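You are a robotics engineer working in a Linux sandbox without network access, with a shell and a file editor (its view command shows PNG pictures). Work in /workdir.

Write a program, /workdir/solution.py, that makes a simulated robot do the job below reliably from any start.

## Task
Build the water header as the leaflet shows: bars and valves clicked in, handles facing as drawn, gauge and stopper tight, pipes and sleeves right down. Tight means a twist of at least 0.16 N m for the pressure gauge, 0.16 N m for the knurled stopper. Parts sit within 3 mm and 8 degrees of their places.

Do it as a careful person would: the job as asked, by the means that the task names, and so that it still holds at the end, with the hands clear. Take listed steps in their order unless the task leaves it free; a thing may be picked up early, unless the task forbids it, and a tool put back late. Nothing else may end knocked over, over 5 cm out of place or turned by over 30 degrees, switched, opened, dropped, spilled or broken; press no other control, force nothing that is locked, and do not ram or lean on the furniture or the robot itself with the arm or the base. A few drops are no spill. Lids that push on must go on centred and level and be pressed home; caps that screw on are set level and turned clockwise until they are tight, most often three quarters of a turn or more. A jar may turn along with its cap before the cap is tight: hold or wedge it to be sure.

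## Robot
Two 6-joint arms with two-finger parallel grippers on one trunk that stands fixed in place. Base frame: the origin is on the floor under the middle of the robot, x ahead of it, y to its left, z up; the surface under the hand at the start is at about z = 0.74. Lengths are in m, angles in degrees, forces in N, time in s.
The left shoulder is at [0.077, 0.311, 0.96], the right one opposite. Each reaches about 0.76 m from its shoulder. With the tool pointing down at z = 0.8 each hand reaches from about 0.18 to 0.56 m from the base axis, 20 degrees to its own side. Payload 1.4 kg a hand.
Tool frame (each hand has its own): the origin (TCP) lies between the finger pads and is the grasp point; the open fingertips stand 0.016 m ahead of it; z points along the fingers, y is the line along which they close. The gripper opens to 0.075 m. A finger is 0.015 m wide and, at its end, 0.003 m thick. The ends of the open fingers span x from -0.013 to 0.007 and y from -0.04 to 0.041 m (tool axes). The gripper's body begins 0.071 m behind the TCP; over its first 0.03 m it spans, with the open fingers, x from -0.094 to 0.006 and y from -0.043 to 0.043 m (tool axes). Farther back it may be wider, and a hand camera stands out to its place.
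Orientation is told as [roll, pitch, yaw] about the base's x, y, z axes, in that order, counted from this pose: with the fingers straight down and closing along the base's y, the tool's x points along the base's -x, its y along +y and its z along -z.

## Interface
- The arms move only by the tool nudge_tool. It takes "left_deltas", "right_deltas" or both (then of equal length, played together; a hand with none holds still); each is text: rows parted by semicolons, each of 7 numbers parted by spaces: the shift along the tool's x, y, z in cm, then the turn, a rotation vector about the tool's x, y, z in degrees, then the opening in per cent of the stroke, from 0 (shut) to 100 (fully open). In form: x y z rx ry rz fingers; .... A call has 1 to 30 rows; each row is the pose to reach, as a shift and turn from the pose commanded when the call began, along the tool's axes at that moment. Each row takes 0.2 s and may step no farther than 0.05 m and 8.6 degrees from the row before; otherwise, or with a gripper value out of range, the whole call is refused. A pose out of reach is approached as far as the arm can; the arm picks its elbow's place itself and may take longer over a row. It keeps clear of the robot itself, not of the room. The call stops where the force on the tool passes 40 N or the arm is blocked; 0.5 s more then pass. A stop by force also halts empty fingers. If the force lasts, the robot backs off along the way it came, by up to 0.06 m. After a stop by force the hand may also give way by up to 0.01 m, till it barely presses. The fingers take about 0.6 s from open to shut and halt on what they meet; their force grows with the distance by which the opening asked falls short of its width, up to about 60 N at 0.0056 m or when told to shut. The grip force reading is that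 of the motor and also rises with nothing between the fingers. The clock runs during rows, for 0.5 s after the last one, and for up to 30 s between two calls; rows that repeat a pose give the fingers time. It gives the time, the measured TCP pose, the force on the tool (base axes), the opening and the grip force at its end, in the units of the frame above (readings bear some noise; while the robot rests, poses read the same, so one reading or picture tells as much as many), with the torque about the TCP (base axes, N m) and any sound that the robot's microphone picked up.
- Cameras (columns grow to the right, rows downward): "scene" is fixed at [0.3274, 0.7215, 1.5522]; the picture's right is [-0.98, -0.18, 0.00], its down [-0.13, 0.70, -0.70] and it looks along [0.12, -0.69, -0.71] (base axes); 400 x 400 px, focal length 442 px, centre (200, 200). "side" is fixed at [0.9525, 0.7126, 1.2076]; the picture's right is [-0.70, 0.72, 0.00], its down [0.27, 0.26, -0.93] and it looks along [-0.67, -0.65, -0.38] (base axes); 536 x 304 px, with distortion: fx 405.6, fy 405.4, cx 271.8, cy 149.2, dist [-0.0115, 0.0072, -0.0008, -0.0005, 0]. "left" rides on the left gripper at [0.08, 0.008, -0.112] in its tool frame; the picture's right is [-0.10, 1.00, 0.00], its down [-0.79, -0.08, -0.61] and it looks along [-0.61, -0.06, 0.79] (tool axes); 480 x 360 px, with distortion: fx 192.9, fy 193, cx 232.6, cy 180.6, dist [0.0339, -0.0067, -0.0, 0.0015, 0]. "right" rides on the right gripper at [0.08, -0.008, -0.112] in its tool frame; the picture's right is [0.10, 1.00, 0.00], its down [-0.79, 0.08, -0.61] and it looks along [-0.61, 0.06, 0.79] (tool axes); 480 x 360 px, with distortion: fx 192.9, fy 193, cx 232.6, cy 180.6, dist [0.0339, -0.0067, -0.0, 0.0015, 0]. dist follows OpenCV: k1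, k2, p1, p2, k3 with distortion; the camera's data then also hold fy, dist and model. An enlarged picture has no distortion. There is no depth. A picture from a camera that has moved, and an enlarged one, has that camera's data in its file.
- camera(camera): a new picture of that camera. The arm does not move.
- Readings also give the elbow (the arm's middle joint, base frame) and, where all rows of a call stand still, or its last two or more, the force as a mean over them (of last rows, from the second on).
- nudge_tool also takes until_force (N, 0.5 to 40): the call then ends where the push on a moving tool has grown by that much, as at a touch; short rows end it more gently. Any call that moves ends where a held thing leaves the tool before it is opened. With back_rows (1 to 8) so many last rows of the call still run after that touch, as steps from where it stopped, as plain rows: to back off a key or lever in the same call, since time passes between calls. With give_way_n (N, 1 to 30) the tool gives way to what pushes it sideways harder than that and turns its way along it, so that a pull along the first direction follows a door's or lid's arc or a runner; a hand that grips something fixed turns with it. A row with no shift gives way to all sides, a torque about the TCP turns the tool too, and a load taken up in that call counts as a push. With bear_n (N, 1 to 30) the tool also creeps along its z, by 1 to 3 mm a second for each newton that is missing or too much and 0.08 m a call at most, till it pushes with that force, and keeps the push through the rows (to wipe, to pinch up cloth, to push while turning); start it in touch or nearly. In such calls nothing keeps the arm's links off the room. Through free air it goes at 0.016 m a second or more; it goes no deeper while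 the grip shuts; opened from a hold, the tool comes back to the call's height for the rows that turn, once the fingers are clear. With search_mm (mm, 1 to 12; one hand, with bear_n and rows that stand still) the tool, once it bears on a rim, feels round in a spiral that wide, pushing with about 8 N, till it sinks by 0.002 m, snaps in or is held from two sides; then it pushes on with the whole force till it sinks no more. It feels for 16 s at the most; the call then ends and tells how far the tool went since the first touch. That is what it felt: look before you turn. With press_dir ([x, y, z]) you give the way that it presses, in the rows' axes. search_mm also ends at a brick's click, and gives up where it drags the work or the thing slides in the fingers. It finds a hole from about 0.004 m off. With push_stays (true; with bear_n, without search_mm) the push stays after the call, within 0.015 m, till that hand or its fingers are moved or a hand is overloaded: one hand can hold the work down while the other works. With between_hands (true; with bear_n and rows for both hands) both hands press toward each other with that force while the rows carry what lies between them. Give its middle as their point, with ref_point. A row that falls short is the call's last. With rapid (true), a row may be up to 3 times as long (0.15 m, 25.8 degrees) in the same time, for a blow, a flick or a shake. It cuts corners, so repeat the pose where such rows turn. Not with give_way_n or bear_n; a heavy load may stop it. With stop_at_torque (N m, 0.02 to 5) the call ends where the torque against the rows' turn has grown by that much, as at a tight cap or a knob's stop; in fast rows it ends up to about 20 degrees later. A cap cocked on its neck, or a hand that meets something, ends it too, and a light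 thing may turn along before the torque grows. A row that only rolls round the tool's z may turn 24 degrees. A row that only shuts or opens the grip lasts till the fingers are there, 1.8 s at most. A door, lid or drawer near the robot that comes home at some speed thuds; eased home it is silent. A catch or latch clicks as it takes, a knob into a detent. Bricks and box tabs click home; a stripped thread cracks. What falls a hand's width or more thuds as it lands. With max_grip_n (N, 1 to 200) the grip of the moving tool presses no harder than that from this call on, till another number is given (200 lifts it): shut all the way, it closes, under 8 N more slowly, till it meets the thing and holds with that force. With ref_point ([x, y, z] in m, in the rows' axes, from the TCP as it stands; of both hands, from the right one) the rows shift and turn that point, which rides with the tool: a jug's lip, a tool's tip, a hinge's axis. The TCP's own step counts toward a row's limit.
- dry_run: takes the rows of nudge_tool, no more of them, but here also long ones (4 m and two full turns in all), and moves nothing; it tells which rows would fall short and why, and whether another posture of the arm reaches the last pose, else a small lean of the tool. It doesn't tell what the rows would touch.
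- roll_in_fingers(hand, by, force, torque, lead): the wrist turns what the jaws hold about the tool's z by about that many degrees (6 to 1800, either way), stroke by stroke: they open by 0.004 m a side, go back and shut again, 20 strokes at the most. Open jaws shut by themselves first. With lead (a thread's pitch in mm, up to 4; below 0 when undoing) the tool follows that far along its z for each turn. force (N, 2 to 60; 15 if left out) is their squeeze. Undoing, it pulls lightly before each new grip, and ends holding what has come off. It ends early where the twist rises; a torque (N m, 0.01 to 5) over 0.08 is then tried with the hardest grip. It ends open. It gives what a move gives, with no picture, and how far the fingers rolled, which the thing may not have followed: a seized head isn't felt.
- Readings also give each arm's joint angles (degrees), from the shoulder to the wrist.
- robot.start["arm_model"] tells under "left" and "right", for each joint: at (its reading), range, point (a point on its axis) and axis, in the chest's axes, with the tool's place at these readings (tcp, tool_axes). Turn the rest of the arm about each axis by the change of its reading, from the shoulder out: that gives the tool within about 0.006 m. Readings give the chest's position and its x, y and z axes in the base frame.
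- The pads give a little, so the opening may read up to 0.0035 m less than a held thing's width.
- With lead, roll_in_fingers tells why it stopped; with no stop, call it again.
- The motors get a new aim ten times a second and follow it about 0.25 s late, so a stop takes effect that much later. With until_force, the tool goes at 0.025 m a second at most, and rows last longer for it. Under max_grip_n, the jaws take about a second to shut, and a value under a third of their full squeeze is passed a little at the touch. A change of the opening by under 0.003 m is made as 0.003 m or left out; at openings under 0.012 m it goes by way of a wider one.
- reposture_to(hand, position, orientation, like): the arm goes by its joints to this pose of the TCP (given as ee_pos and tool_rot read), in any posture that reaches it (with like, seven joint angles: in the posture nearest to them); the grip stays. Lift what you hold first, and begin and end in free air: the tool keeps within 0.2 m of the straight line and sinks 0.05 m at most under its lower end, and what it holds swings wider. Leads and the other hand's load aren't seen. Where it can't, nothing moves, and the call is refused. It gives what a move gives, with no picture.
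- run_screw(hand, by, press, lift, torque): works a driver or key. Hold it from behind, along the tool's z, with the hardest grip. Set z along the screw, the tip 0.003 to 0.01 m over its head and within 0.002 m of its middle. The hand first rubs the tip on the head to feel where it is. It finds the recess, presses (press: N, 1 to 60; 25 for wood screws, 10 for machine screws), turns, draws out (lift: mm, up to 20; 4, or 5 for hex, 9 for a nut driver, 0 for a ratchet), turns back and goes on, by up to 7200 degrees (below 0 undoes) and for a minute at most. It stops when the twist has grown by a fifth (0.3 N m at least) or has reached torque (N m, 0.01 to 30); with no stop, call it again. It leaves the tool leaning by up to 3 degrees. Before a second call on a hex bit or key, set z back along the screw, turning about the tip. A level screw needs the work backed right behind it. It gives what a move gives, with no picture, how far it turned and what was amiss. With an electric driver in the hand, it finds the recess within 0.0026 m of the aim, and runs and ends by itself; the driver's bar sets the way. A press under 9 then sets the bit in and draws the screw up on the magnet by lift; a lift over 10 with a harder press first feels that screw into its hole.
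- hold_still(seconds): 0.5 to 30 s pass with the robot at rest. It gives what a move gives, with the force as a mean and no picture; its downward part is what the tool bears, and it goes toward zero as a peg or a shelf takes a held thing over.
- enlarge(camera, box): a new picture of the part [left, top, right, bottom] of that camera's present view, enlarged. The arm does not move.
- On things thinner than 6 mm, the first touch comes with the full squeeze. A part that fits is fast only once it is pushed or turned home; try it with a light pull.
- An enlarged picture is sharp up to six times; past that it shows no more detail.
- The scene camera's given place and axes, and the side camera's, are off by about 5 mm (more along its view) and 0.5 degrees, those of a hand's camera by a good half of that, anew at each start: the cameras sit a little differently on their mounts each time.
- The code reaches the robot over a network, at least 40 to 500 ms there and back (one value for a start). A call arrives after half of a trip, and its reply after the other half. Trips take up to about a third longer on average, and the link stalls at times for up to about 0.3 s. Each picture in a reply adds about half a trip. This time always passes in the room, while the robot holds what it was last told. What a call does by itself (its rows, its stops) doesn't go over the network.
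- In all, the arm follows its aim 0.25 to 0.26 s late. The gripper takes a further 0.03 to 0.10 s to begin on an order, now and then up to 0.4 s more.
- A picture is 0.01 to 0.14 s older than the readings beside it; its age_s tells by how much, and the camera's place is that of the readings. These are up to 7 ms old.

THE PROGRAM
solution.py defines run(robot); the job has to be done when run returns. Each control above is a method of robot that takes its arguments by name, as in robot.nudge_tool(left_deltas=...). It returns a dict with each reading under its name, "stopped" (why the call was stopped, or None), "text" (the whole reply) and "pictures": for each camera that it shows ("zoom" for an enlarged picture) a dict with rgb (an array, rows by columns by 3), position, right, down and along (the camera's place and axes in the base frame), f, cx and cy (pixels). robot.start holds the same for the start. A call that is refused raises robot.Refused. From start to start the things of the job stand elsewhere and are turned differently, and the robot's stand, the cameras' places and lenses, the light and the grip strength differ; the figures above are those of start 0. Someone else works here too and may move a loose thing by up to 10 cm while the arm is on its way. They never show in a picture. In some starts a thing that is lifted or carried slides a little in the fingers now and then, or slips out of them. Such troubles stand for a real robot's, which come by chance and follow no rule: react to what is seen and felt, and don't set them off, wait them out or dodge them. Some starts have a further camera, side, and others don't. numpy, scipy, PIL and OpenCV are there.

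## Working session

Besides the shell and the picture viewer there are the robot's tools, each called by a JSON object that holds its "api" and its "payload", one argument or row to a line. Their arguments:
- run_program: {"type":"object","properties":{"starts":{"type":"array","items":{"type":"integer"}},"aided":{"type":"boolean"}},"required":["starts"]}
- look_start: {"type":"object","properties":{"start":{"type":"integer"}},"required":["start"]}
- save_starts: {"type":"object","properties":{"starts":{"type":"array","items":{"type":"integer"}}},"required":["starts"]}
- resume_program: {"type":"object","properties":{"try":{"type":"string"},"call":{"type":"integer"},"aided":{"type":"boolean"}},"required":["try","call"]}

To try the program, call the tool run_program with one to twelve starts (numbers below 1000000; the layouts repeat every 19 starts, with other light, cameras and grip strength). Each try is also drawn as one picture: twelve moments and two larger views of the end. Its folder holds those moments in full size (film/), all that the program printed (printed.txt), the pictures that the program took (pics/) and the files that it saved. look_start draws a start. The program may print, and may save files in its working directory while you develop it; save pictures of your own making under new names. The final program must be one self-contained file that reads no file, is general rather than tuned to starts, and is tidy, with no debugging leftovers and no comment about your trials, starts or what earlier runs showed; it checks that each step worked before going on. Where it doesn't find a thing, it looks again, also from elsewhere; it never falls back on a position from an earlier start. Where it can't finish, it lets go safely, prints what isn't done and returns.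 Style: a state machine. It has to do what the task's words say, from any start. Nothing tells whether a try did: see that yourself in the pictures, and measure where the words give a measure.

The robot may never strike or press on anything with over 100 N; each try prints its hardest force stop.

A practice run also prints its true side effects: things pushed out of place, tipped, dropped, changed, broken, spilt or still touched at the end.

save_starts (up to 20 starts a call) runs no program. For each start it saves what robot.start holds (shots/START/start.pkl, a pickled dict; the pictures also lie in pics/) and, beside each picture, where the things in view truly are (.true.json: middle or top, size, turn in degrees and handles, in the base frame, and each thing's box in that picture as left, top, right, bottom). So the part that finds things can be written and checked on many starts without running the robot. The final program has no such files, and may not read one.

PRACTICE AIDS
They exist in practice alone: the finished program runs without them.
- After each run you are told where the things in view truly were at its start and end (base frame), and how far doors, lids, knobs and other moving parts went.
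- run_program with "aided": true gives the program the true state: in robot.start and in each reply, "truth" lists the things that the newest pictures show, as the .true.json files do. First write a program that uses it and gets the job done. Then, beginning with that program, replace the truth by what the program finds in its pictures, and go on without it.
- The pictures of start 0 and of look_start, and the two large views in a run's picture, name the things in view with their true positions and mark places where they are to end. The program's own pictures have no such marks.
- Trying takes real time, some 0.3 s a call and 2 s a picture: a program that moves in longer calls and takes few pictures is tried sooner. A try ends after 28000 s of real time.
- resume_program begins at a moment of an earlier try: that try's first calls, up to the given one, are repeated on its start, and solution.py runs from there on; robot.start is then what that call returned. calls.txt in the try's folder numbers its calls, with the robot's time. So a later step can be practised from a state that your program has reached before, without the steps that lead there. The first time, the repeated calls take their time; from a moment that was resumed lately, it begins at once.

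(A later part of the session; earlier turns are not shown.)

```bash
cd /workdir; cat src/20_arm.py src/25_colours.py
```

```text
# ---------------------------------------------------------------- arms

SHOULDER = {"left": np.array([0.06, 0.3, 0.96]), "right": np.array([0.06, -0.3, 0.96])}
LENGTHS, OUTSET, BEND = np.array([0.264, 0.25224, 0.074]), 0.02, np.arctan2(0.06, 0.245)
WRIST_TO_TCP = np.array([0.044, 0, 0.1663])
LOWEST, HIGHEST = np.array([[-148, -88, 22, -88, -88, -118], [148, 118, 175, 88, 88, 118]]) * DEG
DRAG = np.array([0.42, 1.4, 0.8, 0.9, 0.78, 0.72]) * DEG
STICKING = np.array([0.45, 2.5, 1.6, 1.35, 1.0, 1.0]) * DEG
TAP_GAIN = np.array([1.0, 1.0, 0.8, 1.4, 2.3, 2.3])
TAP_SCATTER = np.array([0.12, 0.2, 0.4, 0.14, 0.09, 0.12]) * DEG
STIFFNESS = np.array([80.0, 80, 80, 10, 10, 10])
DOWN = np.diag([-1.0, 1, -1])
STROKE = 0.075
CAMERA = {"left": pose([0.08, 0.0078, -0.1115], turn([-0.49637, -0.54774, 1.60173])),
          "right": pose([0.08, -0.0078, -0.1106], turn([-0.53366, -0.48375, 1.41556]))}


def link_slopes(q):
    return np.cumsum(q[..., 1:4], -1) - [0, BEND, 0]


def link_frames(hand, q):
    """Frames of the upper arm, the forearm, the wrist and the tool for joint angles q."""
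    swing, slopes = turn(q[..., :1] * Z), link_slopes(q)
    upper, fore, wrist = (swing @ turn(slopes[..., i, None] * Y) for i in range(3))
    shoulder = SHOULDER[hand] + OUTSET * swing[..., 0]
    elbow = shoulder + LENGTHS[0] * upper[..., 2]
    centre = elbow + LENGTHS[1] * fore[..., 2] + LENGTHS[2] * wrist[..., 2]
    tool = wrist @ turn(q[..., 4:5] * X) @ turn(q[..., 5:] * Z)
    return pose(shoulder, upper), pose(elbow, fore), pose(centre, wrist), pose(centre + tool @ WRIST_TO_TCP, tool)


def tool_frame(hand, q):
    return link_frames(hand, q)[3]


def joint_angles(hand, frames):
    """Joint angles for tool frames; a frame out of reach gets a straight elbow, which is past its limit."""
    axes = frames[..., :3, :3]
    centre = frames[..., :3, 3] - axes @ WRIST_TO_TCP - SHOULDER[hand]
    swing = np.arctan2(centre[..., 1], centre[..., 0])
    axes = turn(-swing[..., None] * Z) @ axes
    pitch = np.arctan2(axes[..., 0, 2], axes[..., 2, 2]) % (2 * np.pi)
    out = norm(centre[..., :2]) - OUTSET - LENGTHS[2] * np.sin(pitch)
    up = centre[..., 2] - LENGTHS[2] * np.cos(pitch)
    upper, fore = LENGTHS[:2]
    elbow = np.arccos(np.clip((out ** 2 + up ** 2 - upper ** 2 - fore ** 2) / (2 * upper * fore), -1, 1))
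    lift = np.arctan2(out, up) - np.arctan2(fore * np.sin(elbow), upper + fore * np.cos(elbow))
    return np.stack([swing, lift, elbow + BEND, pitch - lift - elbow - BEND,
                     np.arcsin(np.clip(-axes[..., 1, 2], -1, 1)), np.arctan2(axes[..., 1, 0], axes[..., 1, 1])], -1)


def slack(q):
    """How far the joints are from their nearest limit."""
    return np.minimum(q - LOWEST, HIGHEST - q).min(-1)


def leaning(place, azimuth, tilt):
    """A tool frame whose fingers lean from straight down by tilt, towards an azimuth."""
    return pose(place, turn(np.multiply.outer(azimuth, Z)) @ turn(np.multiply.outer(-tilt, Y)) @ DOWN)


class Calibration:
    """A Kalman filter for how the true hand differs from the motors' readings.

    Its state: a twist of the arm's base; the joints' offsets, slopes and play; the links' sag;
    a twist at the tool, and a second one there that fades as the arm moves on.
    """

    SPREAD = np.r_[np.array([11, 11, 2]) * MM, np.array([0.3, 0.3, 1]) * DEG, [2 * DEG] * 6, [0.5 * DEG] * 9, [0.03 * DEG] * 6,
                   [1.5 * MM] * 3, [0.3 * DEG] * 3, [1.4 * MM] * 3, [0.3 * DEG] * 3]
    MIDDLE = np.array([0, 30, 80, 30, 0, 0]) * DEG

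    def __init__(self, hand):
        self.hand, self.state, self.cov = hand, 0 * self.SPREAD, np.diag(self.SPREAD ** 2)
        self.state[21], self.flank = 0.07 * DEG, np.zeros(6)
        tips = self.slope(self.MIDDLE + [0, 0, 0, 40 * DEG, 0, 0], np.zeros(3))[:3]
        self.cov -= self.cov @ tips.T @ np.linalg.solve(tips @ self.cov @ tips.T + (7 * MM) ** 2 * np.eye(3), tips @ self.cov)

    def errors(self, q, state):
        out = state[..., 6:12] + state[..., 12:18] * (q - self.MIDDLE) - state[..., 21:27] * self.flank
        out[..., 1:4] += state[..., 18:21] * (np.sin(link_slopes(q)) - 0.5)
        return out

    def ends(self, state):
        return twist_about(state[..., :6], SHOULDER[self.hand]), twist_pose(state[..., 27:33] + state[..., 33:])

    def frame(self, q, state=None):
        state = self.state if state is None else state
        base, tool = self.ends(state)
        return base @ tool_frame(self.hand, q + self.errors(q, state)) @ tool

    def joints(self, frames):
        """The readings at which the hand truly is at these frames."""
        base, tool = self.ends(self.state)
        true = joint_angles(self.hand, inverse(base) @ frames @ inverse(tool))
        q = true - self.errors(true - self.state[6:12], self.state)
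        q[..., 2] = np.where(true[..., 2] < BEND + 6 * DEG, 0, q[..., 2])
        return q

    def slope(self, q, point=PALM.middle):
        """How the hand's turn and a point on it change with the state."""
        moved = self.frame(q, self.state + 1e-5 * np.eye(len(self.state)))
        out = difference(moved, self.frame(q)).T / 1e-5
        out[:3] += np.cross(out[3:].T, self.frame(q)[:3, :3] @ point).T
        return out

    def doubt(self, q):
        slope = self.slope(q)
        return slope @ self.cov @ slope.T

    def advance(self, step):
        """Follows a step of the joints."""
        self.flank = np.clip(self.flank + step / (0.08 * DEG), -1, 1)
        keep = np.r_[np.ones(33), [np.exp(-abs(step).max() / (25 * DEG))] * 6]
        self.state = self.state * keep
        self.cov = self.cov * np.outer(keep, keep) + np.diag((1 - keep ** 2) * self.SPREAD ** 2)

    def loosen(self, share):
        self.cov[33:, 33:] += np.diag((share * self.SPREAD[33:]) ** 2)

    def learn(self, q, twist, cov):
        """Takes in a fit that moved the palm by a twist and left this covariance."""
        before = self.doubt(q)
        gain = self.cov @ self.slope(q).T @ np.linalg.inv(before)
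        self.state = self.state + gain @ twist
        self.cov = self.cov - 0.97 * gain @ (before - cov) @ gain.T


def probe_points():
    """Rows of point and radius that stand for the palm, and for the links in their own frames."""
    palm = PALM.solids[0].skin(11 * MM)
    motor = [(-0.044, 0, z, 0.036) for z in (-0.105, -0.135, -0.165)]
    bracket = [(x, 0, -0.122, 0.014) for x in (0, 0.02, 0.04, 0.06)] + [(0.085, 0, -0.123, 0.024)]
    links = [[(0, 0, z, 0.045) for z in np.linspace(0.1, 0.26, 3)], [(0, 0, z, 0.045) for z in np.linspace(0, 0.25, 6)],
             [(-0.04, 0, 0, 0.04), (-0.07, 0, 0, 0.04), (-0.04, 0, -0.05, 0.04)]]
    return [np.array(rows) for rows in links] + [np.vstack([np.c_[palm, [4 * MM] * len(palm)], motor, bracket])]


def finger_points():
    tip, rest = (np.vstack([s.skin(step * MM) for s in solids])
                 for solids, step in ((FINGERS[1].solids[:1], 5), (FINGERS[1].solids[1:], 10)))
    points = np.vstack([tip, rest])
    return np.c_[points, np.clip(-0.05 * points[:, 2], 0, 3 * MM)]


PROBES, FINGER_PROBES = probe_points(), finger_points()


def hand_probes(opening):
    """Rows of point and radius that stand for a hand with its fingers at an opening."""
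    return np.vstack([PROBES[3]] + [(FINGER_PROBES + [0, opening / 2, 0, 0]) * [1, side, 1, 1] for side in (-1, 1)])


class Arm:
    """One arm: its readings, the pose last commanded, and where its hand truly is."""

    def __init__(self, hand, reply):
        self.hand, self.model, self.camera, self.tint = hand, Calibration(hand), CAMERA[hand], np.zeros(3)
        self.palm = Body("palm", PALM, pose(), doubt(1, 1, 1, 1))
        self.fingers = [Body("finger", FINGERS[side], pose(), holder=self.palm) for side in (-1, 1)]
        self.limbs = [Body("limb", shape, pose()) for shape in LINKS + [WRIST_MOTOR, CAMERA_BOX]]
        self.held, self.grasp, self.weight, self.q, self.lens = None, None, 0.0, None, None
        self.lag, self.sticking, self.way = np.array([-DRAG, DRAG]), np.array([STICKING] * 2), np.zeros(6)
        self.read(reply)
        self.sent, self.astray, self.opening = self.reading, True, self.width

    @property
    def frame(self):
        return self.palm.frame

    @property
    def eye(self):
        return carry(self.frame, self.camera[:3, 3])

    @property
    def bodies(self):
        return [self.palm] + self.fingers + self.limbs

    def read(self, reply):
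        """Takes the joint angles that agree best with the rounded readings of the joints and of the tool."""
        self.angles, place, euler, self.width, self.force, self.torque = (
            np.array(reply[self.hand + "_" + name])
            for name in ("joint angles", "ee_pos", "tool_rot", "gripper_width", "ft_force", "torque"))
        side = -1 if self.hand == "left" else 1
        q = (np.delete(self.angles, 2) - [0, 0, 0, 0, 90, 0]) * [side, 1, 1, 1, side, side] * DEG
        told = pose(place, Rotation.from_euler("xyz", euler, degrees=True).as_matrix() @ DOWN)
        frame, weights = tool_frame(self.hand, q), np.array([9, 9, 9, 1, 1, 1])
        slope = difference(tool_frame(self.hand, q + 1e-5 * np.eye(6)), frame) / 1e-5 * weights
        self.take(q + np.linalg.solve(slope @ slope.T + np.eye(6), slope @ (difference(told, frame) * weights)))

    def take(self, q):
        if self.q is not None:
            self.model.advance(q - self.q)
        self.reading, self.q = tool_frame(self.hand, q), q
        self.arrange(self.model.frame(q))

    def arrange(self, frame):
        """Puts the hand at a frame, with all that rides on it."""
        self.palm.frame = frame
        gap = self.width + (2 * MM if self.held else 0)
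        for side, finger in zip((-1, 1), self.fingers):
            finger.frame = frame @ pose(side * gap / 2 * Y)
        for limb, place in zip(self.limbs, link_frames(self.hand, joint_angles(self.hand, frame))):
            limb.frame = place
        if self.held:
            self.held.put(frame @ inverse(self.grasp))

    def ghosts(self, frame):
        """Bodies that stand for the arm with its hand at a frame."""
        places = link_frames(self.hand, joint_angles(self.hand, frame)) + (frame,)
        return [Body("limb", body.shape, place) for body, place in zip(self.limbs + [self.palm], places)]

    def hold(self, part):
        self.held, part.holder, self.grasp = part, self.palm, inverse(part.frame) @ self.frame

    def let_go(self):
        if self.held:
            self.held.holder = None
        self.held, self.weight = None, 0.0

    def probes(self, frames, opening, load=None):
        """Points and radii that stand for the arm at these tool frames, with a load given in tool axes."""
        hand = np.vstack([hand_probes(opening)] + ([] if load is None else [np.c_[load, 0 * load[:, 0]]]))
        groups = zip(link_frames(self.hand, joint_angles(self.hand, frames))[:3] + (frames,), PROBES[:3] + [hand])
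        points, radii = zip(*((carry(frame, rows[:, :3]), rows[:, 3]) for frame, rows in groups))
        return np.concatenate(points, -2), np.concatenate(radii)

    def load(self):
        return carry(inverse(self.grasp), self.held.shape.skin(8 * MM)) if self.held else None

    def levers(self, q, point):
        """How far a point, given in tool axes, moves for each joint's turn."""
        q = q[..., None, :]
        return (carry(self.model.frame(q + 1e-5 * np.eye(6)), point) - carry(self.model.frame(q), point)) / 1e-5

    def strain(self, q, force, point):
        """How far the soft joints' aims must lie beyond them for the hand to push with a force at a point."""
        return self.levers(q, point) @ force / STIFFNESS

    def droop(self, q):
        """The strain that bears the load's weight."""
        if not self.held:
            return 0 * q
        return self.strain(q, self.weight * Z, carry(inverse(self.grasp), self.held.shape.centroid))

    def aims(self, path):
        """Joint aims that make the dragging joints follow a path of readings; a joint that starts gets a kick."""
        way, out, last = np.zeros(6), [], self.q
        for i, q in enumerate(path):
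            moving = abs(q - last) > 0.06 * DEG
            starting = moving & (np.sign(q - last) != way) & (abs(path[i:i + 4] - last).max(0) > DEG) & (i + 2 < len(path))
            way, last = np.where(moving, np.sign(q - last), way), np.where(moving, q, last)
            out.append(q + self.lag.mean(0) + way * np.where(starting, STICKING, (self.lag[1] - self.lag[0]) / 2))
        self.way = way
        return np.array(out) + self.droop(path)

    def learn_lag(self, aim, start):
        """After a free move: keeps how far each joint that moved has stayed behind its aim."""
        lag = aim - self.q - self.droop(self.q)
        for joint in np.nonzero((self.q - start) * self.way > 0.25 * DEG)[0]:
            way, drag = self.way[joint], DRAG[joint]
            side = int(way > 0)
            seen = np.clip(lag[joint], (way - 0.8) * drag, (way + 0.8) * drag)
            self.lag[side, joint] += 0.4 * (seen - self.lag[side, joint])

    def rest(self):
        """The aims that leave each joint midway between the two ends of its friction."""
        return self.q + self.lag.mean(0) + self.droop(self.q)

    def miss(self, spot, target, sinking):
        """How far a frame that rides on the tool is off a target, and what each joint does about it.

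        With sinking, both hold for the moment when the shoulder alone has lowered it to the target's level.
        """
        q = self.q.copy()
        for _ in range(3 if sinking else 1):
            frame = self.model.frame(q) @ spot
            slope = difference(self.model.frame(q + 1e-5 * np.eye(6)) @ spot, frame) / 1e-5
            error = difference(target, frame)
            q[1] += error[2] / slope[1, 2]
        if sinking:
            slope = slope - np.outer(slope[:, 2] / slope[1, 2], slope[1])
        return error, slope, q[1] - self.q[1]

    def correction(self, error, slope, joints):
        """The steps of those few joints that best undo an error, given how roughly each one steps."""
        best, least = None, np.inf
        for count in range(1, len(joints) + 1):
            for chosen in map(list, combinations(joints, count)):
                some = slope[chosen]
                step = np.linalg.solve(some @ some.T + 1e-5 * np.eye(count), some @ error)
                step /= max(1, abs(step).max() / (1.3 * DEG))
                cost = norm(error - step @ some) ** 2 + 0.12 * ((TAP_SCATTER[chosen] * norm(some)) ** 2).sum()
                if cost < least:
                    best, least = step @ np.eye(6)[chosen], cost
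        return best

    def rows(self, poses):
        """The text of rows for commanded poses."""
        steps = inverse(self.sent) @ poses
        numbers = np.c_[100 * steps[:, :3, 3], turn_vector(steps[:, :3, :3]) / DEG,
                        np.full(len(steps), np.clip(100 * self.opening / STROKE, 0, 100))]
        return ";".join(" ".join("%.3f" % n for n in row) for row in numbers)

    def paced(self, poses):
        """The same poses, with more put between wherever a step is too long for a row."""
        out, last = [], self.sent
        for frame in poses:
            step = difference(frame, last)
            count = int(max(norm(step[:3]) / 0.048, norm(step[3:]) / (8.2 * DEG))) + 1
            out.extend(blend(last, frame, np.arange(1, count + 1) / count))
            last = frame
        return np.array(out)


# ---------------------------------------------------------------- colours

COLOUR_LOW, COLOUR_STEP, COLOUR_CELLS = np.array([-1.0, -1.4, -2.4]), np.array([0.015, 0.025, 0.1]), (140, 100, 36)

# A material's colours lie along a line of (redness, blueness), told against the bench's own colour.
# Then come the line's width, the range of brightness and the softness of that range's ends.
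COLOURS = ((BENCH, (-0.11, 0.17), (0.03, -0.03), 0.024, (-0.3, 0.25), 0.2),
           (BENCH, (0.00, 0.00), (0.13, -0.12), 0.033, (-0.75, -0.2), 0.2),
           (WOOD, (-0.15, 0.12), (-0.035, -0.05), 0.022, (0.05, 0.7), 0.2),
           (WOOD, (-0.04, -0.04), (0.07, -0.17), 0.025, (-0.7, -0.1), 0.25),
           (BRASS, (0.04, -0.33), (0.27, -1.15), 0.055, (-1.5, 0.3), 0.3),
           (BRASS, (-0.13, -0.16), (0.04, -0.5), 0.05, (0.0, 0.8), 0.2),
           (COPPER, (0.19, -0.15), (0.36, -0.33), 0.045, (-1.7, 0.3), 0.3),
           (COPPER, (0.36, -0.35), (0.58, -0.75), 0.06, (-2.0, 0.3), 0.3),
           (RED, (0.35, 0.08), (0.85, 0.02), 0.11, (-1.7, 0.3), 0.3),
           (BLUE, (-0.33, 0.52), (-0.75, 0.85), 0.085, (-1.7, 0.3), 0.3),
           (DARK, (-0.24, 0.32), (-0.12, 0.16), 0.045, (-2.5, -0.45), 0.2),
           (DARK, (-0.12, 0.16), (0.03, -0.05), 0.045, (-2.5, -1.0), 0.2),
           (PALE, (-0.26, 0.34), (-0.18, 0.22), 0.035, (0.0, 1.2), 0.25),
           (STEEL, (-0.26, 0.36), (-0.16, 0.23), 0.05, (-1.0, 1.2), 0.3),
           (STEEL, (-0.16, 0.23), (-0.05, 0.06), 0.035, (-1.2, 0.8), 0.3),
           (PAPER, (-0.26, 0.36), (-0.09, 0.17), 0.035, (-0.7, 1.2), 0.25))


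def likeness_table():
    """For each cell of colour, how well it suits each material, from 0 to 1."""
    cells = np.indices(COLOUR_CELLS).reshape(3, -1).T * COLOUR_STEP + COLOUR_LOW
    table = np.zeros((len(cells), ANY + 1), np.float32)
    for material, start, end, width, (low, high), softness in COLOURS:
        line, offset = np.subtract(end, start), cells[:, :2] - start
        aside = norm(offset - np.clip(offset @ line / (line @ line), 0, 1)[:, None] * line) / width
        beyond = (cells[:, 2] - np.clip(cells[:, 2], low, high)) / softness
        table[:, material] = np.maximum(table[:, material], (1 + (aside ** 2 + beyond ** 2) / 6) ** -3)
    table /= np.maximum(table.max(1, keepdims=True), 0.05)
    table[:, SHADE] = 1 / (1 + np.exp((cells[:, 2] + 0.4) / 0.12))
    table[:, ANY] = 1
    return table


LIKENESS = likeness_table()
```

```bash
cd /workdir; cat src/30_vision.py src/35_finder.py
```

```text
# ---------------------------------------------------------------- pictures

def colour_features(rgb):
    """Redness, blueness and brightness on log scales."""
    logs = np.log(np.maximum(rgb, 0) + np.float32(8))
    return np.stack([logs[..., 0] - logs[..., 1], logs[..., 2] - logs[..., 1], logs.mean(-1)], -1)


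class View:
    """A picture without distortion, and the pose of the camera on its mount."""

    def __init__(self, picture, mount=None):
        self.f, self.centre = picture["f"], np.array([picture["cx"], picture["cy"]]) - 0.5
        self.rgb = np.asarray(picture["rgb"], np.float32)
        self.size = np.array(self.rgb.shape[1::-1])
        if "dist" in picture:
            lens, ideal = (np.array([[self.f, 0, self.centre[0]], [0, fy, self.centre[1]], [0, 0, 1]])
                           for fy in (picture["fy"], self.f))
            maps = cv2.initUndistortRectifyMap(lens, np.array(picture["dist"], float), None, ideal,
                                               tuple(self.size), cv2.CV_32FC1)
            self.rgb = cv2.remap(self.rgb, *maps, cv2.INTER_CUBIC, borderMode=cv2.BORDER_REPLICATE)
        self.frame = pose(picture["position"], nearest_turn(np.c_[picture["right"], picture["down"], picture["along"]]))
        self.mount, self.tint, self.blurred, self.hidden = mount, np.zeros(3), {}, None

    @property
    def eye(self):
        return self.frame[:3, 3]

    def project(self, points):
        local = (points - self.eye) @ self.frame[:3, :3]
        depth = np.maximum(local[..., 2], 1e-4)
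        return local[..., :2] * (self.f / depth)[..., None] + self.centre, depth

    def rays(self, pixels):
        flat = (pixels - self.centre) / self.f
        return unit(np.concatenate([flat, np.ones_like(flat[..., :1])], -1)) @ self.frame[:3, :3].T

    def holds(self, pixels, margin=3):
        return ((pixels > margin) & (pixels < self.size - 1 - margin)).all(-1)

    def shows(self, pixels):
        """Whether pixels lie in the picture and aren't hidden by the robot."""
        columns, rows = np.clip(pixels, 0, self.size - 1).astype(int).T
        return self.holds(pixels) & ~self.hidden[rows, columns]

    def sight(self, body):
        """How well a still shows a body: the part of it that is in the picture, times its scale there."""
        pixels, depth = self.project(carry(body.frame, body.shape.swatches[0]))
        return self.shows(pixels).mean() * self.f / norm(body.middle - self.eye)

    def mask(self, solids, margin):
        """The pixels that are covered by the hulls of some sets of points."""
        mask = np.zeros(self.size[::-1], np.uint8)
        for points in solids:
            pixels, depth = self.project(points)
            if (depth > 0.01).sum() > 2:
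                hull = cv2.convexHull(np.clip(pixels[depth > 0.01], -5000, 5000).round().astype(np.int32))
                cv2.fillConvexPoly(mask, hull, 1)
        return cv2.dilate(mask, np.ones((2 * margin + 1,) * 2, np.uint8)) > 0

    def still(self):
        """A copy that no longer rides on the arm."""
        still = copy(self)
        still.mount = None
        return still

    def box_round(self, points):
        """A box of the picture's proportions that holds some points, or None if they aren't in view."""
        pixels = self.project(np.asarray(points))[0]
        if not self.holds(pixels.mean(0), 10):
            return None
        low, high = pixels.min(0) - 8, pixels.max(0) + 8
        half = self.size / 2 * np.clip(((high - low) / self.size).max(), 1 / 5, 0.7)
        middle = np.clip((low + high) / 2, half + 1, self.size - half - 1)
        return [int(n) for n in np.r_[middle - half, middle + half]]

    def sample(self, pixels, blur):
        blur = round(2 * blur) / 2 + 0.2
        if blur not in self.blurred:
            self.blurred[blur] = cv2.GaussianBlur(self.rgb, (0, 0), blur)
        return cv2.remap(self.blurred[blur], pixels.astype(np.float32), None, cv2.INTER_LINEAR,
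                         borderMode=cv2.BORDER_REPLICATE)

    def adapt(self, tint):
        """Takes the bench's hue as known, and its brightness from the wood in this picture."""
        colours = colour_features(self.rgb[::6, ::6]).reshape(-1, 3)
        wooden = norm(colours[:, :2] - tint[:2]) < 0.07
        self.tint = np.r_[tint[:2], np.median(np.r_[colours[wooden, 2] - 0.05, [tint[2]] * 150])]

    def likeness(self, rgb):
        """For each colour, its row in the table LIKENESS."""
        cells = (colour_features(rgb) - self.tint - COLOUR_LOW) / COLOUR_STEP + 0.5
        return np.ravel_multi_index(tuple(np.moveaxis(cells.astype(int), -1, 0)), COLOUR_CELLS, mode="clip")


def nearest_turn(matrix):
    u, _, v = np.linalg.svd(matrix)
    return u @ v


class Outline:
    """The edges that a scene should show in a view, and the evidence across each of them."""

    STEPS = 14

    def __init__(self, view, scene, wanted):
        self.view, self.scene = view, scene
        rows = [np.zeros((0, 8))]
        pixels, depth = view.project(scene.centre)
        shown = view.holds(pixels, -(2 * view.f * scene.reach / depth)[:, None])
        for i in np.nonzero(shown & (scene.crisp > 0) & wanted[scene.owner])[0]:
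            rows.append(self.candidates(i))
        rows = np.vstack(rows)
        pixels, depth = view.project(rows[:, :3])
        along = (view.project(rows[:, :3] + 1e-4 * rows[:, 3:6])[0] - pixels) * (depth / view.f / 1e-4)[:, None]
        keep = view.holds(pixels, 4) & (depth > 0.04) & (norm(along) > 0.3)
        if view.mount is None:
            keep &= view.shows(pixels)
        rows, pixels, depth, along = rows[keep], pixels[keep], depth[keep], along[keep]
        solid, scale = rows[:, 6].astype(int), view.f / depth
        across = unit(along) @ [[0, 1], [-1, 0]]
        side = np.maximum(1.0, 0.6 * MM * scale)
        one, two = (scene.cast(view.eye, view.rays(pixels + s * side[:, None] * across)) for s in (-1, 1))
        front = norm(rows[:, :3] - view.eye) - 2 * MM - 3 * side / scale
        keep = (one[1] == solid) | (two[1] == solid)
        for hit in (one, two):
            keep &= (hit[1] == solid) | (hit[0] > front)
        step = abs(one[0] - two[0]) > 4 * MM + 6 * side / scale
        keep &= (one[2] != two[2]) | step | ((one[3] * two[3]).sum(1) < 0.7)
        self.points, self.pixels, self.across = rows[keep, :3], pixels[keep], across[keep]
        self.solid, self.scale, self.owner = solid[keep], scale[keep], scene.owner[solid[keep]]
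        self.materials = np.c_[one[2], two[2]][keep]
        self.own = np.c_[one[1] == solid, two[1] == solid][keep]
        plain = (self.materials[:, 0] == self.materials[:, 1]) & (scene.bore[self.solid] == 0)
        self.length = (rows[:, 7] * np.minimum(norm(along), 1))[keep] * scene.crisp[self.solid]
        self.length *= np.where(plain, 0.35, 1)
        slope = ((self.pixels - view.centre) * self.across).sum(1) / view.f
        self.pull = (np.c_[self.across, -slope] * self.scale[:, None]) @ view.frame[:3, :3].T

    def candidates(self, i):
        """Rows of point, direction, solid and length for the edges of a solid that face the camera."""
        solid, frame = self.scene.solids[i], self.scene.frame[i]
        eye = (self.view.eye - frame[:3, 3]) @ frame[:3, :3]
        stride = int(np.clip(max(3.5 * norm(eye) / self.view.f, solid.reach / 25) / MM, 2, 9))
        edges = solid.edges[stride // 2::stride]
        sight = eye - edges[:, :3]
        edges = edges[((sight * edges[:, 6:9]).sum(1) > 0) | ((sight * edges[:, 9:]).sum(1) > 0), :6]
        if 0 < solid.radius < norm(eye[:2]):
            count = int(2 * solid.half[2] / (stride * MM))
            levels = np.outer((np.arange(count) - (count - 1) / 2) * stride * MM, Z)
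            for sign in (-1, 1):
                angle = np.arctan2(eye[1], eye[0]) + sign * np.arccos(solid.radius / norm(eye[:2]))
                line = levels + solid.radius * np.array([np.cos(angle), np.sin(angle), 0])
                edges = np.vstack([edges, np.c_[line, np.tile(Z, (count, 1))]])
        return np.c_[carry(frame, edges[:, :3]), edges[:, 3:] @ frame[:3, :3].T,
                     np.tile([i, stride * MM], (len(edges), 1))]

    def measure(self, reach):
        """Looks for edges up to reach (pixels, for each point) to both sides."""
        view, n = self.view, self.STEPS
        self.step = np.clip(reach / (n - 4), np.maximum(0.6, 0.2 * MM * self.scale), None)
        self.evidence = self.offsets = np.zeros((len(self.points), 2 * n - 5))
        if not len(self.points):
            return
        line = self.pixels[:, None] + (np.arange(-n, n + 1) * self.step[:, None])[..., None] * self.across[:, None]
        aside = (self.across @ [[0, 1], [-1, 0]] * np.maximum(1.2, 0.6 * MM * self.scale)[:, None])[:, None]
        lanes = [view.sample(line + s * aside, 0.45 * np.median(self.step) + 0.2) for s in (-1, 0, 1)]
        colours = sum(lanes) / 3
        level = colours[:, 1:-1].mean(-1) + 25
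        slope = norm(colours[:, 2:] - colours[:, :-2])
        drift = norm(lanes[2] - lanes[0])[:, 1:-1] * (self.step[:, None] / norm(aside))
        left, middle, right = slope[:, 1:-3], slope[:, 2:-2], slope[:, 3:-1]
        contrast = (np.maximum(slope - 1.2 * drift, 0) / level)[:, 2:-2]
        peak = (middle >= left) & (middle > right)
        cells = view.likeness(colours)
        before, after = cells[:, :-6], cells[:, 6:]
        first, second = self.materials[:, :1], self.materials[:, 1:]
        floor = np.where(self.own, 0.15, 0.5)
        fits = (np.maximum(LIKENESS[before, first], floor[:, :1]) * np.maximum(LIKENESS[after, second], floor[:, 1:]))
        spills = np.maximum(LIKENESS[after, first] - LIKENESS[after, second],
                            LIKENESS[before, second] - LIKENESS[before, first])
        self.evidence = peak * contrast ** 2 / (contrast ** 2 + 0.07 ** 2) * fits * (1 - 0.7 * np.clip(spills, 0, 1))
        fine = np.clip((left - right) / (2 * (left - 2 * middle + right) - 1e-6), -0.5, 0.5)
        self.offsets = (np.arange(3 - n, n - 2) + fine) * self.step[:, None]

    def match(self, shift, width):
        """For edges shifted by so many pixels: where their evidence lies, and how much there is."""
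        weights = self.evidence * np.exp(-0.5 * ((self.offsets - shift[:, None]) / width[:, None]) ** 2)
        sharp = weights ** 2
        best = weights.max(1, initial=0)
        return (sharp * self.offsets).sum(1) / (sharp.sum(1) + 1e-12), best * 1.25 / (best + 0.25)

    def profile(self, width):
        """Evidence as a function of the shift in steps, widened for a coarse search."""
        n = self.evidence.shape[1]
        kernel = np.exp(-0.5 * ((np.arange(-2, n + 2)[:, None] - np.arange(n)) / width) ** 2)
        kernel[[0, -1]] = 0
        return (self.evidence[:, None] * kernel).max(2, initial=0) * self.length[:, None]


class Fit:
    """Moves the camera mounts and the bodies, as far as their covariances allow, onto the edges seen."""

    def __init__(self, views, bodies, wanted=None):
        self.views, self.bodies = views, bodies
        self.wanted = np.array([wanted is None or b in wanted for b in bodies])
        nodes = [v.mount for v in views] + [b for b, w in zip(bodies, self.wanted) if w and self.in_sight(b)]
        self.nodes = [n for n in dict.fromkeys(nodes) if n is not None and n.cov is not None]
        self.slots = {n: slice(6 * i, 6 * i + 6) for i, n in enumerate(self.nodes)}
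        self.prior = np.zeros((6 * len(self.nodes),) * 2)
        for node, slot in self.slots.items():
            self.prior[slot, slot] = np.linalg.inv(node.cov)
        self.moved = np.zeros(len(self.prior))
        self.cov = np.linalg.inv(self.prior)

    def in_sight(self, body):
        for view in self.views:
            pixel, depth = view.project(body.middle)
            if view.holds(pixel, -1.5 * view.f * body.shape.size / depth):
                return True
        return False

    def run(self, searches=1, rounds=2):
        for i in range(searches):
            self.observe(self.cov * 0.2 ** i, 2.6)
            self.apply(self.settle(self.search(0.45 ** i), (1.6, 1.2)))
        for i in range(rounds):
            self.observe(self.cov, 0)
            self.apply(self.settle(0 * self.moved, (3, 2, 1.5, 1.5) if i == 0 else (2, 1.5, 1.3)))
        return self

    def commit(self):
        """Keeps what was learnt as the bodies' new covariances."""
        for node, slot in self.slots.items():
            node.cov = self.posterior[slot, slot] + 0.02 * (node.cov - self.posterior[slot, slot])
        return self

    def observe(self, cov, sigmas):
        scene = Scene(self.bodies)
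        self.outlines = [Outline(view, scene, self.wanted) for view in self.views]
        self.slopes = [self.slope(outline) for outline in self.outlines]
        for outline, slope in zip(self.outlines, self.slopes):
            outline.measure(sigmas * np.sqrt(np.maximum((slope @ cov * slope).sum(1), 0)))

    def slope(self, outline):
        """How far each edge point moves across itself for each twist of each node."""
        out = np.zeros((len(outline.points), len(self.moved)))
        for node, slot in self.slots.items():
            rides = np.array([b is node or b.holder is node for b in self.bodies], float)
            sign = (rides - (outline.view.mount is node))[outline.owner]
            rows = np.nonzero(sign)[0]
            pull = outline.pull[rows] * sign[rows, None]
            out[rows, slot] = np.c_[pull, np.cross(outline.points[rows] - node.middle, pull)]
        return out

    def search(self, spread):
        """A random search, node by node, for the twists with the most evidence."""
        slope = np.vstack([s / o.step[:, None] for s, o in zip(self.slopes, self.outlines)]).astype(np.float32)
        profiles = [np.vstack([o.profile(width) for o in self.outlines]) for width in (2.0, 1.0)]
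        twist, last = 0 * self.moved, profiles[0].shape[1] - 1
        for node, slot in self.slots.items():
            rows = np.nonzero(slope[:, slot].any(1))[0]
            stride = 1 + len(rows) // 500
            rows = rows[::stride]
            base = slope[rows] @ twist + last / 2 + 0.5
            root, best = np.linalg.cholesky(node.cov) * spread, np.zeros((1, 6))
            for size, count, profile in ((1.1, 700, 0), (0.4, 300, 0), (0.2, 200, 1), (0.1, 200, 1)):
                tries = np.vstack([best, best[RNG.integers(len(best), size=count)]
                                   + size * RNG.normal(size=(count, 6)) @ root.T])
                cells = np.clip(base + tries.astype(np.float32) @ slope[rows, slot].T, 0, last).astype(int)
                gain = profiles[profile][rows, cells].sum(1) * stride / (4 * MM)
                total = tries + self.moved[slot]
                best = tries[np.argsort(0.3 * (total @ self.prior[slot, slot] * total).sum(1) - gain)[:8]]
            twist[slot] = best[0]
        return twist

    def settle(self, twist, widths):
        for width in widths:
            matrix, vector = self.prior.copy(), -self.prior @ self.moved
            found, length = np.zeros((2, len(self.bodies)))
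            for outline, slope in zip(self.outlines, self.slopes):
                offset, share = outline.match(slope @ twist, width * outline.step + 0.15 * MM * outline.scale)
                noise = (0.4 * outline.step) ** 2 + 0.3 ** 2 + (0.2 * MM * outline.scale) ** 2
                outline.offset, outline.share = offset, share
                outline.weight = share * outline.length / (8 * MM) / noise
                matrix += slope.T * outline.weight @ slope
                vector += slope.T @ (outline.weight * offset)
                found += np.bincount(outline.owner, share * outline.length, len(found))
                length += np.bincount(outline.owner, outline.length, len(found))
            twist = np.linalg.solve(matrix, vector)
        self.posterior = np.linalg.inv(matrix)
        for i in np.nonzero(self.wanted)[0]:
            self.bodies[i].seen, self.bodies[i].support = length[i], found[i] / (length[i] + 1e-9)
        return twist

    def apply(self, twist):
        self.moved += twist
        for node, slot in reversed(self.slots.items()):
            motion = twist_about(twist[slot], node.middle)
            riders = [b for b in self.bodies if b.holder is node] + [v for v in self.views if v.mount is node]
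            for thing in [node] + riders:
                thing.frame = motion @ thing.frame


# ---------------------------------------------------------------- finding things

TELLING = np.array([0, 1, 1, 1.3, 2, 2, 0.7, 2, 0.3, 1, 0.6, 1])


def within(points, region):
    return ((points[..., :2] > region[0]) & (points[..., :2] < region[1])).all(-1)


class Finder:
    """Searches views for the pose at which a shape covers the most of its own colours and the least of the bench."""

    def __init__(self, views):
        self.views = views
        ground = LIKENESS[:, [BENCH, WOOD]].max(1, keepdims=True)
        table = np.clip(1.3 * LIKENESS - 0.7 * ground - 0.3, -1, 1)
        table[:, ANY] = -0.7 * ground[:, 0]
        table = np.clip(100 * table, -100, 100).astype(np.int8)
        self.votes = []
        for view in views:
            votes = table[view.likeness(cv2.GaussianBlur(view.rgb, (0, 0), 0.6))].astype(np.int16)
            wooden = (votes[..., ANY] < -50) * ~view.hidden * np.float32(1)
            red, blue, bright = np.moveaxis(colour_features(view.rgb) - view.tint.astype(np.float32), -1, 0)
            around = cv2.blur(bright * wooden, (35, 35)) / (cv2.blur(wooden, (35, 35)) + 1e-3)
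            votes[..., WOOD] = np.clip(600 * (bright - around), -100, 100) * wooden
            votes[..., PAPER] = np.clip(500 * (blue - red - 0.22), -100, 100)
            votes = cv2.GaussianBlur(votes, (0, 0), 0.7).astype(np.int8)
            votes[view.hidden] = votes[[0, -1]] = votes[:, [0, -1]] = 0
            self.votes.append(votes)

    def explain(self, body):
        """A known body takes the votes of the pixels that it accounts for."""
        solids = [points for points, kind in zip(body.corners(), body.shape.material) if kind not in (WOOD, SHADE)]
        for view, votes in zip(self.views, self.votes):
            margin = int(1.5 + 1.5 * MM * view.f / norm(body.middle - view.eye))
            votes[view.mask(solids, margin) & (votes[..., ANY] > -55)] = 0

    def score(self, frames, swatches):
        """For each frame, the weighted votes for some swatches, and the weight of all that vote at all."""
        points, normals, materials, signs = swatches
        total, weight = np.zeros((2, len(frames)))
        middle, size = carry(frames, points.mean(0)), np.ptp(points, axis=0).max()
        world = carry(frames, points).astype(np.float32)
        for view, votes in zip(self.views, self.votes):
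            pixels, depth = view.project(middle)
            some = np.nonzero(view.holds(pixels, -0.5 * size * view.f / depth[:, None]) & (depth > 0.03))[0]
            local = (world[some] - view.eye.astype(np.float32)) @ view.frame[:3, :3].astype(np.float32)
            scale = np.float32(view.f) / np.maximum(local[..., 2], 1e-3)
            column, row = (np.clip(local[..., i] * scale + np.float32(view.centre[i] + 0.5), 0, view.size[i] - 1)
                           .astype(np.int32) for i in (0, 1))
            facing = np.einsum("ni,nij->nj", unit(view.eye - middle[some]), frames[some, :3, :3]) @ normals.T > 0.1
            cast = votes[row, column, np.where(facing, materials, ANY)] * signs
            share = np.minimum(view.f / depth[some] / 600, 1.3) ** 2 / 100
            total[some] += share * cast.mean(-1)
            weight[some] += share * abs(cast).mean(-1)
        return total, weight

    def cover(self, body, others):
        """The votes of the pixels in which a body would show among others, and the number of those pixels."""
        scene, total, area = Scene(others + [body]), 0.0, 1.0
        for view, votes in zip(self.views, self.votes):
            if view.sight(body) > 100:
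                pixels = np.clip(view.project(carry(body.frame, body.shape.hull))[0], 0, view.size - 1).astype(int)
                low, high = pixels.min(0), pixels.max(0) + 1
                stride = 1 + int(np.sqrt((high - low).prod() / 900))
                pixels = np.mgrid[low[0]:high[0]:stride, low[1]:high[1]:stride].reshape(2, -1).T
                _, solid, material, _ = scene.cast(view.eye, view.rays(pixels))
                weights = TELLING[material] * stride ** 2 * (solid >= len(scene.solids) - len(body.shape.solids))
                total += weights @ votes[pixels[:, 1], pixels[:, 0], material] / 100
                area += weights @ view.shows(pixels)
        return total, area

    def places(self, shape, region):
        """Clusters of points over the bench that most views show in a shape's main colour, the plainest first."""
        material, points = shape.swatches[2][self.main_swatches(shape)[0]], [np.zeros((0, 3))]
        for view, votes in zip(self.views, self.votes):
            pixels = np.argwhere(votes[..., material] > 40)[:, ::-1]
            if len(pixels):
                rays = view.rays(RNG.choice(pixels, 5000) + RNG.uniform(-0.5, 0.5, (5000, 2)))
                heights = BENCH_Z + RNG.uniform(0.002, 0.04 + min(2 * shape.size, 0.05), len(rays))
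                points.append(view.eye + rays * ((heights - view.eye[2]) / np.minimum(rays[:, 2], -0.01))[:, None])
        points = np.vstack(points)
        points = points[within(points, region)]
        total, weight = self.score(pose(points), (0 * Z[None], Z[None], np.array([material]), 1))
        order = np.argsort(-total / (weight + 0.7))
        points, merits = points[order], (total / (weight + 0.7))[order]
        while len(points) and merits[0] > 0.15:
            near = norm((points - points[0])[:, :2]) < 0.012 + 0.5 * shape.size
            yield points[near & (merits > 0.6 * merits[0])]
            points, merits = points[~near], merits[~near]

    @staticmethod
    def main_swatches(shape):
        materials = shape.swatches[2]
        return np.nonzero(materials == np.bincount(materials, TELLING[materials]).argmax())[0]

    def scatter(self, shape, ground, seeds):
        """Random frames in which a shape rests on the ground and has a swatch of its main colour over a seed."""
        count = int(20000 * shape.size)
        own = shape.swatches[0][RNG.choice(self.main_swatches(shape), count)]
        axes = turn(np.outer(RNG.uniform(-np.pi, np.pi, count), Z)) @ RNG.choice(shape.postures, count)
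        return ground.rested(shape, pose(RNG.choice(seeds, count) - (axes @ own[..., None])[..., 0], axes))

    @staticmethod
    def grid(region):
        """Level frames all over a region of the bench that are turned no more than a little."""
        steps = [np.arange(low, high, 14 * MM) for low, high in region.T] + [[BENCH_Z], np.arange(-27, 28, 6) * DEG]
        rows = np.stack(np.meshgrid(*steps), -1).reshape(-1, 4)
        return pose(rows[:, :3], turn(np.outer(rows[:, 3], Z)))

    def climb(self, shape, ground, frames, schedule):
        """Improves frames by random steps, and thins them out on the way; the best come first."""
        def merit(tries):
            total = self.score(tries, shape.swatches)[0]
            return total if shape.flat else total - abs(total) * ground.fault(shape, tries)

        half = (shape.high - shape.low) / 2
        spread = np.r_[0.004 + 0.12 * half, np.clip(0.007 / np.sqrt(half @ half - half ** 2), 0, 0.25)]
        spread[2:5] *= not shape.flat
        merits = merit(frames)
        for keep, size in schedule:
            frames = self.distinct(shape, frames[np.argsort(-merits)], keep)
            twists = RNG.normal(size=(len(frames), 30, 6)) * spread * size * RNG.uniform(0.3, 1.6, (30, 1))
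            twists *= RNG.random(twists.shape) < 0.6
            twists[:, 0] = 0
            tries = frames[:, None] @ twist_about(twists, shape.middle)
            merits = merit(tries.reshape(-1, 4, 4)).reshape(len(frames), -1)
            frames, merits = tries[np.arange(len(frames)), merits.argmax(1)], merits.max(1)
        return frames[np.argsort(-merits)]

    def hunt_flat(self, shape, region):
        """Likely frames of a flat shape in a region, the best first."""
        frames = self.climb(shape, None, self.grid(region), ((30, 0.6), (12, 0.5), (6, 0.3), (4, 0.2), (3, 0.1)))
        return frames[within(carry(frames, shape.middle), region)]

    def hunt(self, shape, ground, seeds):
        """Likely frames of a part that has its main colour at some seeds."""
        frames = self.climb(shape, ground, self.scatter(shape, ground, seeds), ((16, 1), (10, 1), (6, 0.7), (4, 0.5)))
        frames = np.concatenate([frames, self.variants(shape, ground, frames[0])])
        frames = self.climb(shape, ground, frames, ((16, 0.8), (12, 0.6), (8, 0.5), (5, 0.3), (4, 0.15)))
        frames = self.distinct(shape, frames, 3)
        if shape.round:
            upright = ground.rested(shape, pose(carry(frames[:1], shape.middle)))
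            frames = self.distinct(shape, np.concatenate([upright, frames]), 4)
        return frames

    @staticmethod
    def variants(shape, ground, frame):
        """Other ways in which a shape might lie at the place of a frame."""
        longest = np.argmax(shape.high - shape.low)
        spins = frame[:3, :3] @ turn(np.outer(np.arange(4) * np.pi / 2, np.eye(3)[longest]))
        axes = [spins, turn(np.pi * Z) @ spins]
        if longest != 1:
            axes.append(turn(np.outer(np.arange(8) * np.pi / 4, Z)))
        axes = np.concatenate(axes)
        frames = pose(carry(frame, shape.centroid) - axes @ shape.centroid, axes)
        return np.concatenate([frames, ground.rested(shape, frames)])

    @staticmethod
    def distinct(shape, frames, count):
        """The first frames that differ clearly from those before them."""
        marks = carry(frames, shape.middle)
        axes = frames[:, :3, 2:3] if shape.round else frames[:, :3, :3]
        left, chosen = np.arange(len(frames)), []
        while len(left) and len(chosen) < count:
            chosen.append(left[0])
            agree = (axes[left] * axes[left[0]]).sum(1)
            alike = (abs(agree) if shape.reversible else agree).min(1) > 0.85
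            left = left[(norm(marks[left] - marks[left[0]]) > 0.004 + 0.3 * shape.size) | ~alike]
        return frames[chosen]


class Ground:
    """Maps of the heights on which a thing may rest: the least and the most that they can be."""

    CELL = 2 * MM

    def __init__(self, bodies):
        self.level, self.high = np.full((2, 600, 900), BENCH_Z, np.float32)
        for body in bodies:
            if body.shape.material[0] == WOOD:
                for corners, material in zip(body.corners(), body.shape.material):
                    outline, top = cv2.convexHull(self.cells(corners)[:, ::-1].copy()), corners[:, 2].max()
                    if material == SHADE:
                        cv2.fillConvexPoly(self.level, outline, top - HOLE_DEPTH)
                    else:
                        for heights in (self.high, self.level)[:1 + (material == WOOD)]:
                            cv2.fillConvexPoly(heights, outline, top)
        self.low, self.high = cv2.erode(self.level, np.ones((5, 5))), cv2.dilate(self.high, np.ones((3, 3)))

    def cells(self, points):
        return np.clip((points[..., :2] + [0, 0.9]) / self.CELL + 0.5, 0, [599, 899]).astype(np.int32)

    def gaps(self, shape, frames, *maps):
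        """How far a shape is above each of some maps, at each frame."""
        points = carry(frames, np.vstack([shape.swatches[0][::2], shape.hull]))
        rows, columns = np.moveaxis(self.cells(points), -1, 0)
        return [(points[..., 2] - heights[rows, columns]).min(-1) for heights in maps]

    def fault(self, shape, frames):
        """How much a shape floats or is sunk; 1 is too much to be believed."""
        low, high = self.gaps(shape, frames, self.low, self.high)
        return (np.maximum(high - MM, 0) + np.maximum(-low - MM, 0)) / (16 * MM)

    def rested(self, shape, frames):
        """The same frames, raised or lowered until a shape touches the ground."""
        return shifted(frames, np.multiply.outer(-self.gaps(shape, frames, self.low)[0], Z))
```

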